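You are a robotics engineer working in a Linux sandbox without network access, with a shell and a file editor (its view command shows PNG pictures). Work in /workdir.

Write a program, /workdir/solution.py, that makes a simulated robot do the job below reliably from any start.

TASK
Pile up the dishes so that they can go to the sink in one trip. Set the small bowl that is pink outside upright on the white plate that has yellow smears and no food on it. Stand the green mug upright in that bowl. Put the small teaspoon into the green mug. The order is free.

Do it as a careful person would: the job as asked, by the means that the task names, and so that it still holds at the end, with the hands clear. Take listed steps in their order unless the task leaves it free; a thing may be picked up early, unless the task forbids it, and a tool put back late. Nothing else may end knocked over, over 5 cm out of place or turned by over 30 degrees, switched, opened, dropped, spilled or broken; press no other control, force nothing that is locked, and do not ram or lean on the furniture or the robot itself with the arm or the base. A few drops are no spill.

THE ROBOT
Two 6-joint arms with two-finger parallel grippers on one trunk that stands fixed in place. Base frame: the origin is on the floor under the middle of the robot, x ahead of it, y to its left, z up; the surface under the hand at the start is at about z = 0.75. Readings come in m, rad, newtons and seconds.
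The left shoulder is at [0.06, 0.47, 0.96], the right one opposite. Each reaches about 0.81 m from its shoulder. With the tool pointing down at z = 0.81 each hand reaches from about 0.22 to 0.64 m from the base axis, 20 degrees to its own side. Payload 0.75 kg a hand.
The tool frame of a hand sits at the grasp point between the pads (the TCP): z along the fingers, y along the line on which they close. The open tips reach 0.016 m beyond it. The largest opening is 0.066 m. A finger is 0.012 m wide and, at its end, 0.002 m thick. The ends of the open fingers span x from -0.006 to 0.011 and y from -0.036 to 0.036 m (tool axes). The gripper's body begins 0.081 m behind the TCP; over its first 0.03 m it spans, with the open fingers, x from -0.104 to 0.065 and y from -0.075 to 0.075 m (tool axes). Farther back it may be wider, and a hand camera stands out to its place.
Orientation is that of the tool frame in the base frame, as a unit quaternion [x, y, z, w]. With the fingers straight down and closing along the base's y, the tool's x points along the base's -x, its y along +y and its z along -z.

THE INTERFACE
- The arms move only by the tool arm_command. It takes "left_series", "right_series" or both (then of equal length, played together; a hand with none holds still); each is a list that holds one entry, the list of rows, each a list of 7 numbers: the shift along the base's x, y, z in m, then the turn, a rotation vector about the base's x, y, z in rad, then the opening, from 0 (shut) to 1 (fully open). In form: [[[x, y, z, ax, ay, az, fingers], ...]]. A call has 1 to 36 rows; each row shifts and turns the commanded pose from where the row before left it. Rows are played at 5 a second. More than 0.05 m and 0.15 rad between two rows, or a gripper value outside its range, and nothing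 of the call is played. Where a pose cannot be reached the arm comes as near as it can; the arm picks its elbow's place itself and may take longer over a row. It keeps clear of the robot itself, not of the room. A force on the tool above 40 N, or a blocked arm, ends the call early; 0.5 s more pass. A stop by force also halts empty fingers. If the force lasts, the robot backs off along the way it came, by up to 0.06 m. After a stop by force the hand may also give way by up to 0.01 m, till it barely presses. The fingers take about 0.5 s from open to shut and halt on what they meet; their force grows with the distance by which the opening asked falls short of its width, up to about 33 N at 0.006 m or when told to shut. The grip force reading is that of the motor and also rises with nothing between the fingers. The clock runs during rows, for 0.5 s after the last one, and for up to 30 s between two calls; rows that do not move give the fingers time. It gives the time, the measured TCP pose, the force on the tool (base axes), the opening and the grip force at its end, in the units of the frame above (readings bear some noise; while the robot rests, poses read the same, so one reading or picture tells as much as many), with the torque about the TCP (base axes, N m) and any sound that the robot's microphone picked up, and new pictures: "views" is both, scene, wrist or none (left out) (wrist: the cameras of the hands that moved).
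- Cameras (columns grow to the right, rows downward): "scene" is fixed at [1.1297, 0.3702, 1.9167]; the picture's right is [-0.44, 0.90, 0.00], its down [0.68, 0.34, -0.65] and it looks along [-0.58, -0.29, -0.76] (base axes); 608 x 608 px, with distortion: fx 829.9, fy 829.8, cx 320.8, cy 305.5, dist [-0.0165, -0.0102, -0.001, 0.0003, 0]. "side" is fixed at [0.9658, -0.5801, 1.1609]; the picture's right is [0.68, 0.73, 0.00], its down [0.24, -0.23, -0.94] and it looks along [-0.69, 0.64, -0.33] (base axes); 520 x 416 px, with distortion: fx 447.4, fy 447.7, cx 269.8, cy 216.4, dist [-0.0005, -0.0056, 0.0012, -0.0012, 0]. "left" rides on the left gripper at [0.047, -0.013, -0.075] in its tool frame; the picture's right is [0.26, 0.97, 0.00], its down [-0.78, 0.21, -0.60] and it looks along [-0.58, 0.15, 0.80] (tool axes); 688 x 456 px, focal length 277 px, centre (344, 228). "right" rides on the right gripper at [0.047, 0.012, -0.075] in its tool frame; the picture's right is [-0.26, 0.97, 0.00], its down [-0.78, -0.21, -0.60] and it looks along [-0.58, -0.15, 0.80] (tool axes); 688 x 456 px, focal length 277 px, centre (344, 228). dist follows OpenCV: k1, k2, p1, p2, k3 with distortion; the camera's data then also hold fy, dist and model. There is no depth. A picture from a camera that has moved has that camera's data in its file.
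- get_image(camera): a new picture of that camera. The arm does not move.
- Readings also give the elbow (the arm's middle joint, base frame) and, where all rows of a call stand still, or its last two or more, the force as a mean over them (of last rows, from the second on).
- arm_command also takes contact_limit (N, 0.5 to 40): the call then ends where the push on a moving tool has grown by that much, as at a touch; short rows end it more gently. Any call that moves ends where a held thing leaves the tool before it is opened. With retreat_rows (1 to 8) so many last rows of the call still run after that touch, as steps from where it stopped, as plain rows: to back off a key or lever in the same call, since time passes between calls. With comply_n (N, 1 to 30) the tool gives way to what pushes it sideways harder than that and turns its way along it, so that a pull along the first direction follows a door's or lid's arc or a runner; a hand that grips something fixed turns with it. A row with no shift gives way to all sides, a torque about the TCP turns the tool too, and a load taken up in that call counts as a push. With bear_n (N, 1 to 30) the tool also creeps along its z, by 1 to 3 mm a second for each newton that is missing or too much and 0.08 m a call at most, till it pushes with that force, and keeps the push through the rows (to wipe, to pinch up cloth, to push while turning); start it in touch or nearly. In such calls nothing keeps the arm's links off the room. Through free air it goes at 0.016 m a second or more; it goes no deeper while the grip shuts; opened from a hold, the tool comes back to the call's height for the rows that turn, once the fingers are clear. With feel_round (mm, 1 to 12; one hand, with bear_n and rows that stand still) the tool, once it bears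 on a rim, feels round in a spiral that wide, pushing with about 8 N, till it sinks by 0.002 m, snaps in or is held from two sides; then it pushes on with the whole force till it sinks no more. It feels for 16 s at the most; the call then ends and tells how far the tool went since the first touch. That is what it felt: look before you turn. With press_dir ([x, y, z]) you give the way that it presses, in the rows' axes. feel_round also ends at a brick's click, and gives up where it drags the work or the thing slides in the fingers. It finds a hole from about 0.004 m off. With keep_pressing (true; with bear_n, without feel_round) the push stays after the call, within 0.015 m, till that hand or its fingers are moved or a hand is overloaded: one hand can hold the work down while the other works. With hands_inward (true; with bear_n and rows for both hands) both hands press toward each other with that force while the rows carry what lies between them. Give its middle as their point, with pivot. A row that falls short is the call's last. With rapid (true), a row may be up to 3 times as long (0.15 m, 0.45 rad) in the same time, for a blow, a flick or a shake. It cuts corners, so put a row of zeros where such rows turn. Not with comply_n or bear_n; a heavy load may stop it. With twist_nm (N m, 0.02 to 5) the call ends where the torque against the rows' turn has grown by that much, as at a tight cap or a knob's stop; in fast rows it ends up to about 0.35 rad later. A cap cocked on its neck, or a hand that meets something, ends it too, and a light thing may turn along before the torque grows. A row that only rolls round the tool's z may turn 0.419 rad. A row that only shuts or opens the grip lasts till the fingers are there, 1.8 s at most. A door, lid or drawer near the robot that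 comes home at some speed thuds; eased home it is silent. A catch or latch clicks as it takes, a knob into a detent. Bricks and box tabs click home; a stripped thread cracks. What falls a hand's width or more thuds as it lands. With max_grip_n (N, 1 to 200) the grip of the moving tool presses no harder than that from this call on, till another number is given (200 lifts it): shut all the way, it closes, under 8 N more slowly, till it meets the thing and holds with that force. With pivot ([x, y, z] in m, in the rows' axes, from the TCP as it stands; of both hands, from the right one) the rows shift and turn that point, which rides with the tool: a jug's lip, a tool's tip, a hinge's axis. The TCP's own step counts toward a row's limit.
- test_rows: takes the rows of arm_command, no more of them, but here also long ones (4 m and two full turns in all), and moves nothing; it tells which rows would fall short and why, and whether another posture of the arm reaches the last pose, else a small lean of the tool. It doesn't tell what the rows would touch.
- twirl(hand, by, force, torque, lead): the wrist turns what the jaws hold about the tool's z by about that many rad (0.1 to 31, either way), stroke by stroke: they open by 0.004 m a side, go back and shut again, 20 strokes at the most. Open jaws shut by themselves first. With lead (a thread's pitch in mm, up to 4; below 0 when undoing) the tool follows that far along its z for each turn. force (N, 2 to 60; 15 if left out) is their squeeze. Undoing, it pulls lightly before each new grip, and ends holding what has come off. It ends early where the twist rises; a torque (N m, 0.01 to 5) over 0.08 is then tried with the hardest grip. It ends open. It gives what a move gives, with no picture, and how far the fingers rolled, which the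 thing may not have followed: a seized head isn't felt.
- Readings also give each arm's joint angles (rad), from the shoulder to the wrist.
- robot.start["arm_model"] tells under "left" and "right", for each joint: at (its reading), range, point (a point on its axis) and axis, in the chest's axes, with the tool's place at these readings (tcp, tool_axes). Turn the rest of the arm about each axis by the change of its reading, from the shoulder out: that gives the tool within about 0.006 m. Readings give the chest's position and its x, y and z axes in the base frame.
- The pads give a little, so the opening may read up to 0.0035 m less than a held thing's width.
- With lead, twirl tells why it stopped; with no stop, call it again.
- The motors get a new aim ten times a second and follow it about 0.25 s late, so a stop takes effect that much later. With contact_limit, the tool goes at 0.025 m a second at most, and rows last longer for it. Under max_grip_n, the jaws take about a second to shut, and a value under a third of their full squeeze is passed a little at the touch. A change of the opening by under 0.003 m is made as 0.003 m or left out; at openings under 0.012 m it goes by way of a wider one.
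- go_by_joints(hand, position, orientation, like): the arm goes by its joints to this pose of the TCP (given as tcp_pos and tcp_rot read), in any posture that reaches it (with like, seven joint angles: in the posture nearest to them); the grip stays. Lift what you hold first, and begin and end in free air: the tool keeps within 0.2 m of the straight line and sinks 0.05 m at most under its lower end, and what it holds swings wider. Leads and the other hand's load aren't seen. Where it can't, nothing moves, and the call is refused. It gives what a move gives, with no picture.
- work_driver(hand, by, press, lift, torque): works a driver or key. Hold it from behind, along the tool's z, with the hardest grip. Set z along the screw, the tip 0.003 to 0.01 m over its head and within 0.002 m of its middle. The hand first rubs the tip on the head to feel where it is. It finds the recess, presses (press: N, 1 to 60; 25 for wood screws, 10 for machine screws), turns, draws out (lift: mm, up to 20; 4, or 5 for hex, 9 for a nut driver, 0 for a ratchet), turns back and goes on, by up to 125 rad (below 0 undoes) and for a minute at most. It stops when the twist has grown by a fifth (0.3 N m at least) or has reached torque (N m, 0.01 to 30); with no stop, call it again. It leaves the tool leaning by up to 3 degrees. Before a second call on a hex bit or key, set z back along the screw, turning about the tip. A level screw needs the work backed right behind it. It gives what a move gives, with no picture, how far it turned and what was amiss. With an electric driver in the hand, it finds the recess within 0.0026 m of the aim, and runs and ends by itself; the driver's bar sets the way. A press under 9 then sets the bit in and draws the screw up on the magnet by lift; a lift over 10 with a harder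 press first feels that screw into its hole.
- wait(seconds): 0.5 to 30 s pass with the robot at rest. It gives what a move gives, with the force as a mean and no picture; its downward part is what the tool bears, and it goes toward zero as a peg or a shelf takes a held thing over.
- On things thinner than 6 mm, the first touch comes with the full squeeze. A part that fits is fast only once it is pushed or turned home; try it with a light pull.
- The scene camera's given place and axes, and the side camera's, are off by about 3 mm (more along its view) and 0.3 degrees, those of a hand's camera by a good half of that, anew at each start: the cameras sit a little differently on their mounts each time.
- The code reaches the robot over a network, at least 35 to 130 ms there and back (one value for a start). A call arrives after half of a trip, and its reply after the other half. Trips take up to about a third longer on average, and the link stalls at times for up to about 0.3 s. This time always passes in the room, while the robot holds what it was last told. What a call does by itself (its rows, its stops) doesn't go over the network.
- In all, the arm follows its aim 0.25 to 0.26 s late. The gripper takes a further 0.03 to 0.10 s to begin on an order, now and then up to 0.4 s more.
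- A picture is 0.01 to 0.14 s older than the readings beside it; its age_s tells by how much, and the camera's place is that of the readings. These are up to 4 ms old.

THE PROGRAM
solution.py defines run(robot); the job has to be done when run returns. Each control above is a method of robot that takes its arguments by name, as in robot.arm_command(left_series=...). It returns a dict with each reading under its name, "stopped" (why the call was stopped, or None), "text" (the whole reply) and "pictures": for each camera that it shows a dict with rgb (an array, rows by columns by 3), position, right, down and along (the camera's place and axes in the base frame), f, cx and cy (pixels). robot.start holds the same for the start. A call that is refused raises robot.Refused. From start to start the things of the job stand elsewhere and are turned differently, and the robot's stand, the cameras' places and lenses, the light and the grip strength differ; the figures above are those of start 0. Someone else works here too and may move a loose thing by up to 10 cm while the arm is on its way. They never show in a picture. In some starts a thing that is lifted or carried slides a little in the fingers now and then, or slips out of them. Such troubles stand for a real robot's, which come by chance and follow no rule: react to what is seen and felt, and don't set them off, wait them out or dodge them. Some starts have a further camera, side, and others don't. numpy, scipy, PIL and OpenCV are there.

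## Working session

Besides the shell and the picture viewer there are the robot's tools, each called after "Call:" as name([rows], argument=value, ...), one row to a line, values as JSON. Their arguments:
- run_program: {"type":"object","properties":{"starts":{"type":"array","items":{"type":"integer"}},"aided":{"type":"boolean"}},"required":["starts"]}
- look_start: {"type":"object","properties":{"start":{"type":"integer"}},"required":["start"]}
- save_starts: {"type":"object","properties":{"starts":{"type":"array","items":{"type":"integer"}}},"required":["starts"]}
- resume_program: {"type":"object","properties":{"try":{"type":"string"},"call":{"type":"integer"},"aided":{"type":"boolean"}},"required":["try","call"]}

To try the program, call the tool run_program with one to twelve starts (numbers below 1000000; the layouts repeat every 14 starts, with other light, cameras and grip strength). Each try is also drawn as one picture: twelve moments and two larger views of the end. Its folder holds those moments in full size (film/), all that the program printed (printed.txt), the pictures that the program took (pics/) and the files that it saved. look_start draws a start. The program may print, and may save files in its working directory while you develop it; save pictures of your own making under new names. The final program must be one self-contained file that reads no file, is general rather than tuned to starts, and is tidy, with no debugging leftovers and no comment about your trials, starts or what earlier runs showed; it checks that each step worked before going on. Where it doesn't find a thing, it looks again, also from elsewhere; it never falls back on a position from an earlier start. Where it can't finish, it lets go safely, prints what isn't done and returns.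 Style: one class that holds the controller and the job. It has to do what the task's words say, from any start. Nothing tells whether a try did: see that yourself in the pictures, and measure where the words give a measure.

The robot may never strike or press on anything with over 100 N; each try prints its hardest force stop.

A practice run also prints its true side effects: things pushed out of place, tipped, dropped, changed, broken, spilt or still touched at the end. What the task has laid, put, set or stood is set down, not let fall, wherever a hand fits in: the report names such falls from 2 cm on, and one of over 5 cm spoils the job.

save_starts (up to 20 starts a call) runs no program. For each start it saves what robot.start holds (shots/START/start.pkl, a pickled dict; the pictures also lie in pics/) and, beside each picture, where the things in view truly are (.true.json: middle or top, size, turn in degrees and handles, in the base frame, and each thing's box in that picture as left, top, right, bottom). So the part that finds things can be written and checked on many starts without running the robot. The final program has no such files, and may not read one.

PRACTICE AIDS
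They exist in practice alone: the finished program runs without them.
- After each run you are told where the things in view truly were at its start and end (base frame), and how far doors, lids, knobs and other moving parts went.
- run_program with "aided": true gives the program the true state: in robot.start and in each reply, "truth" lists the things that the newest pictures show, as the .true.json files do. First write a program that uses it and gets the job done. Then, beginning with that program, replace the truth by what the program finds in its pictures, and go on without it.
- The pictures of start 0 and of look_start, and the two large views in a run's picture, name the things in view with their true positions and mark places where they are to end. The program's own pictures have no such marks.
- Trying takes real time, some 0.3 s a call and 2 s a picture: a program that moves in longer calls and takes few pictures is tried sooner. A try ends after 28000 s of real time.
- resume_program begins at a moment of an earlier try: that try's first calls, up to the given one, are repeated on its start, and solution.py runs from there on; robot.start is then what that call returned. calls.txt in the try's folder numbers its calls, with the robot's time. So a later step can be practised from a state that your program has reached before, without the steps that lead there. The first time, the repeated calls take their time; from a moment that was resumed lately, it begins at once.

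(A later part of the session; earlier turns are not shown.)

View /workdir/viz/a.png

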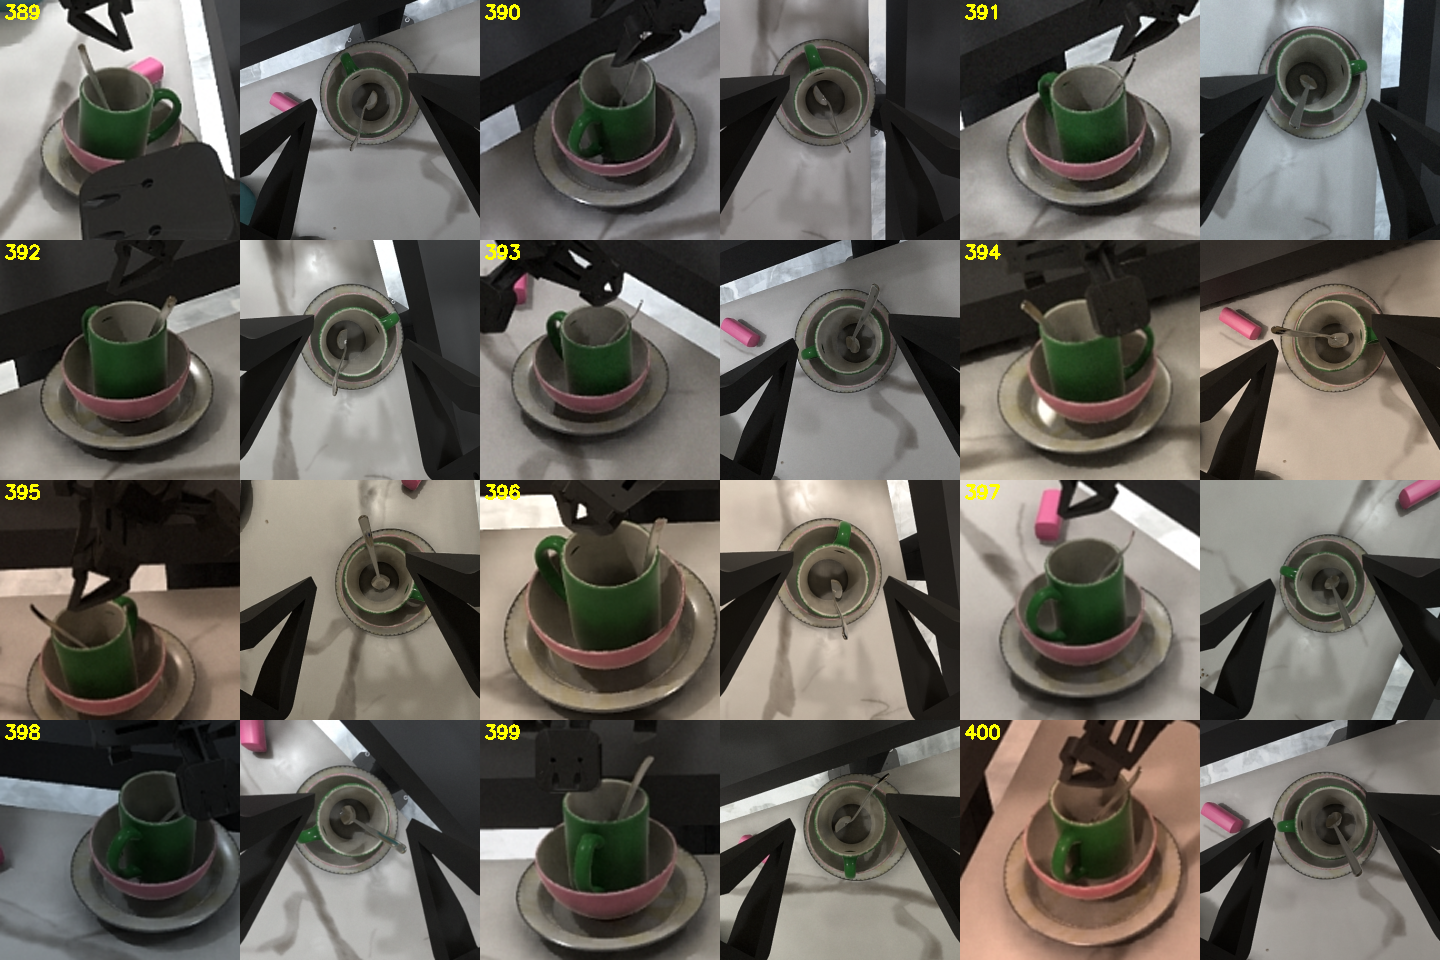

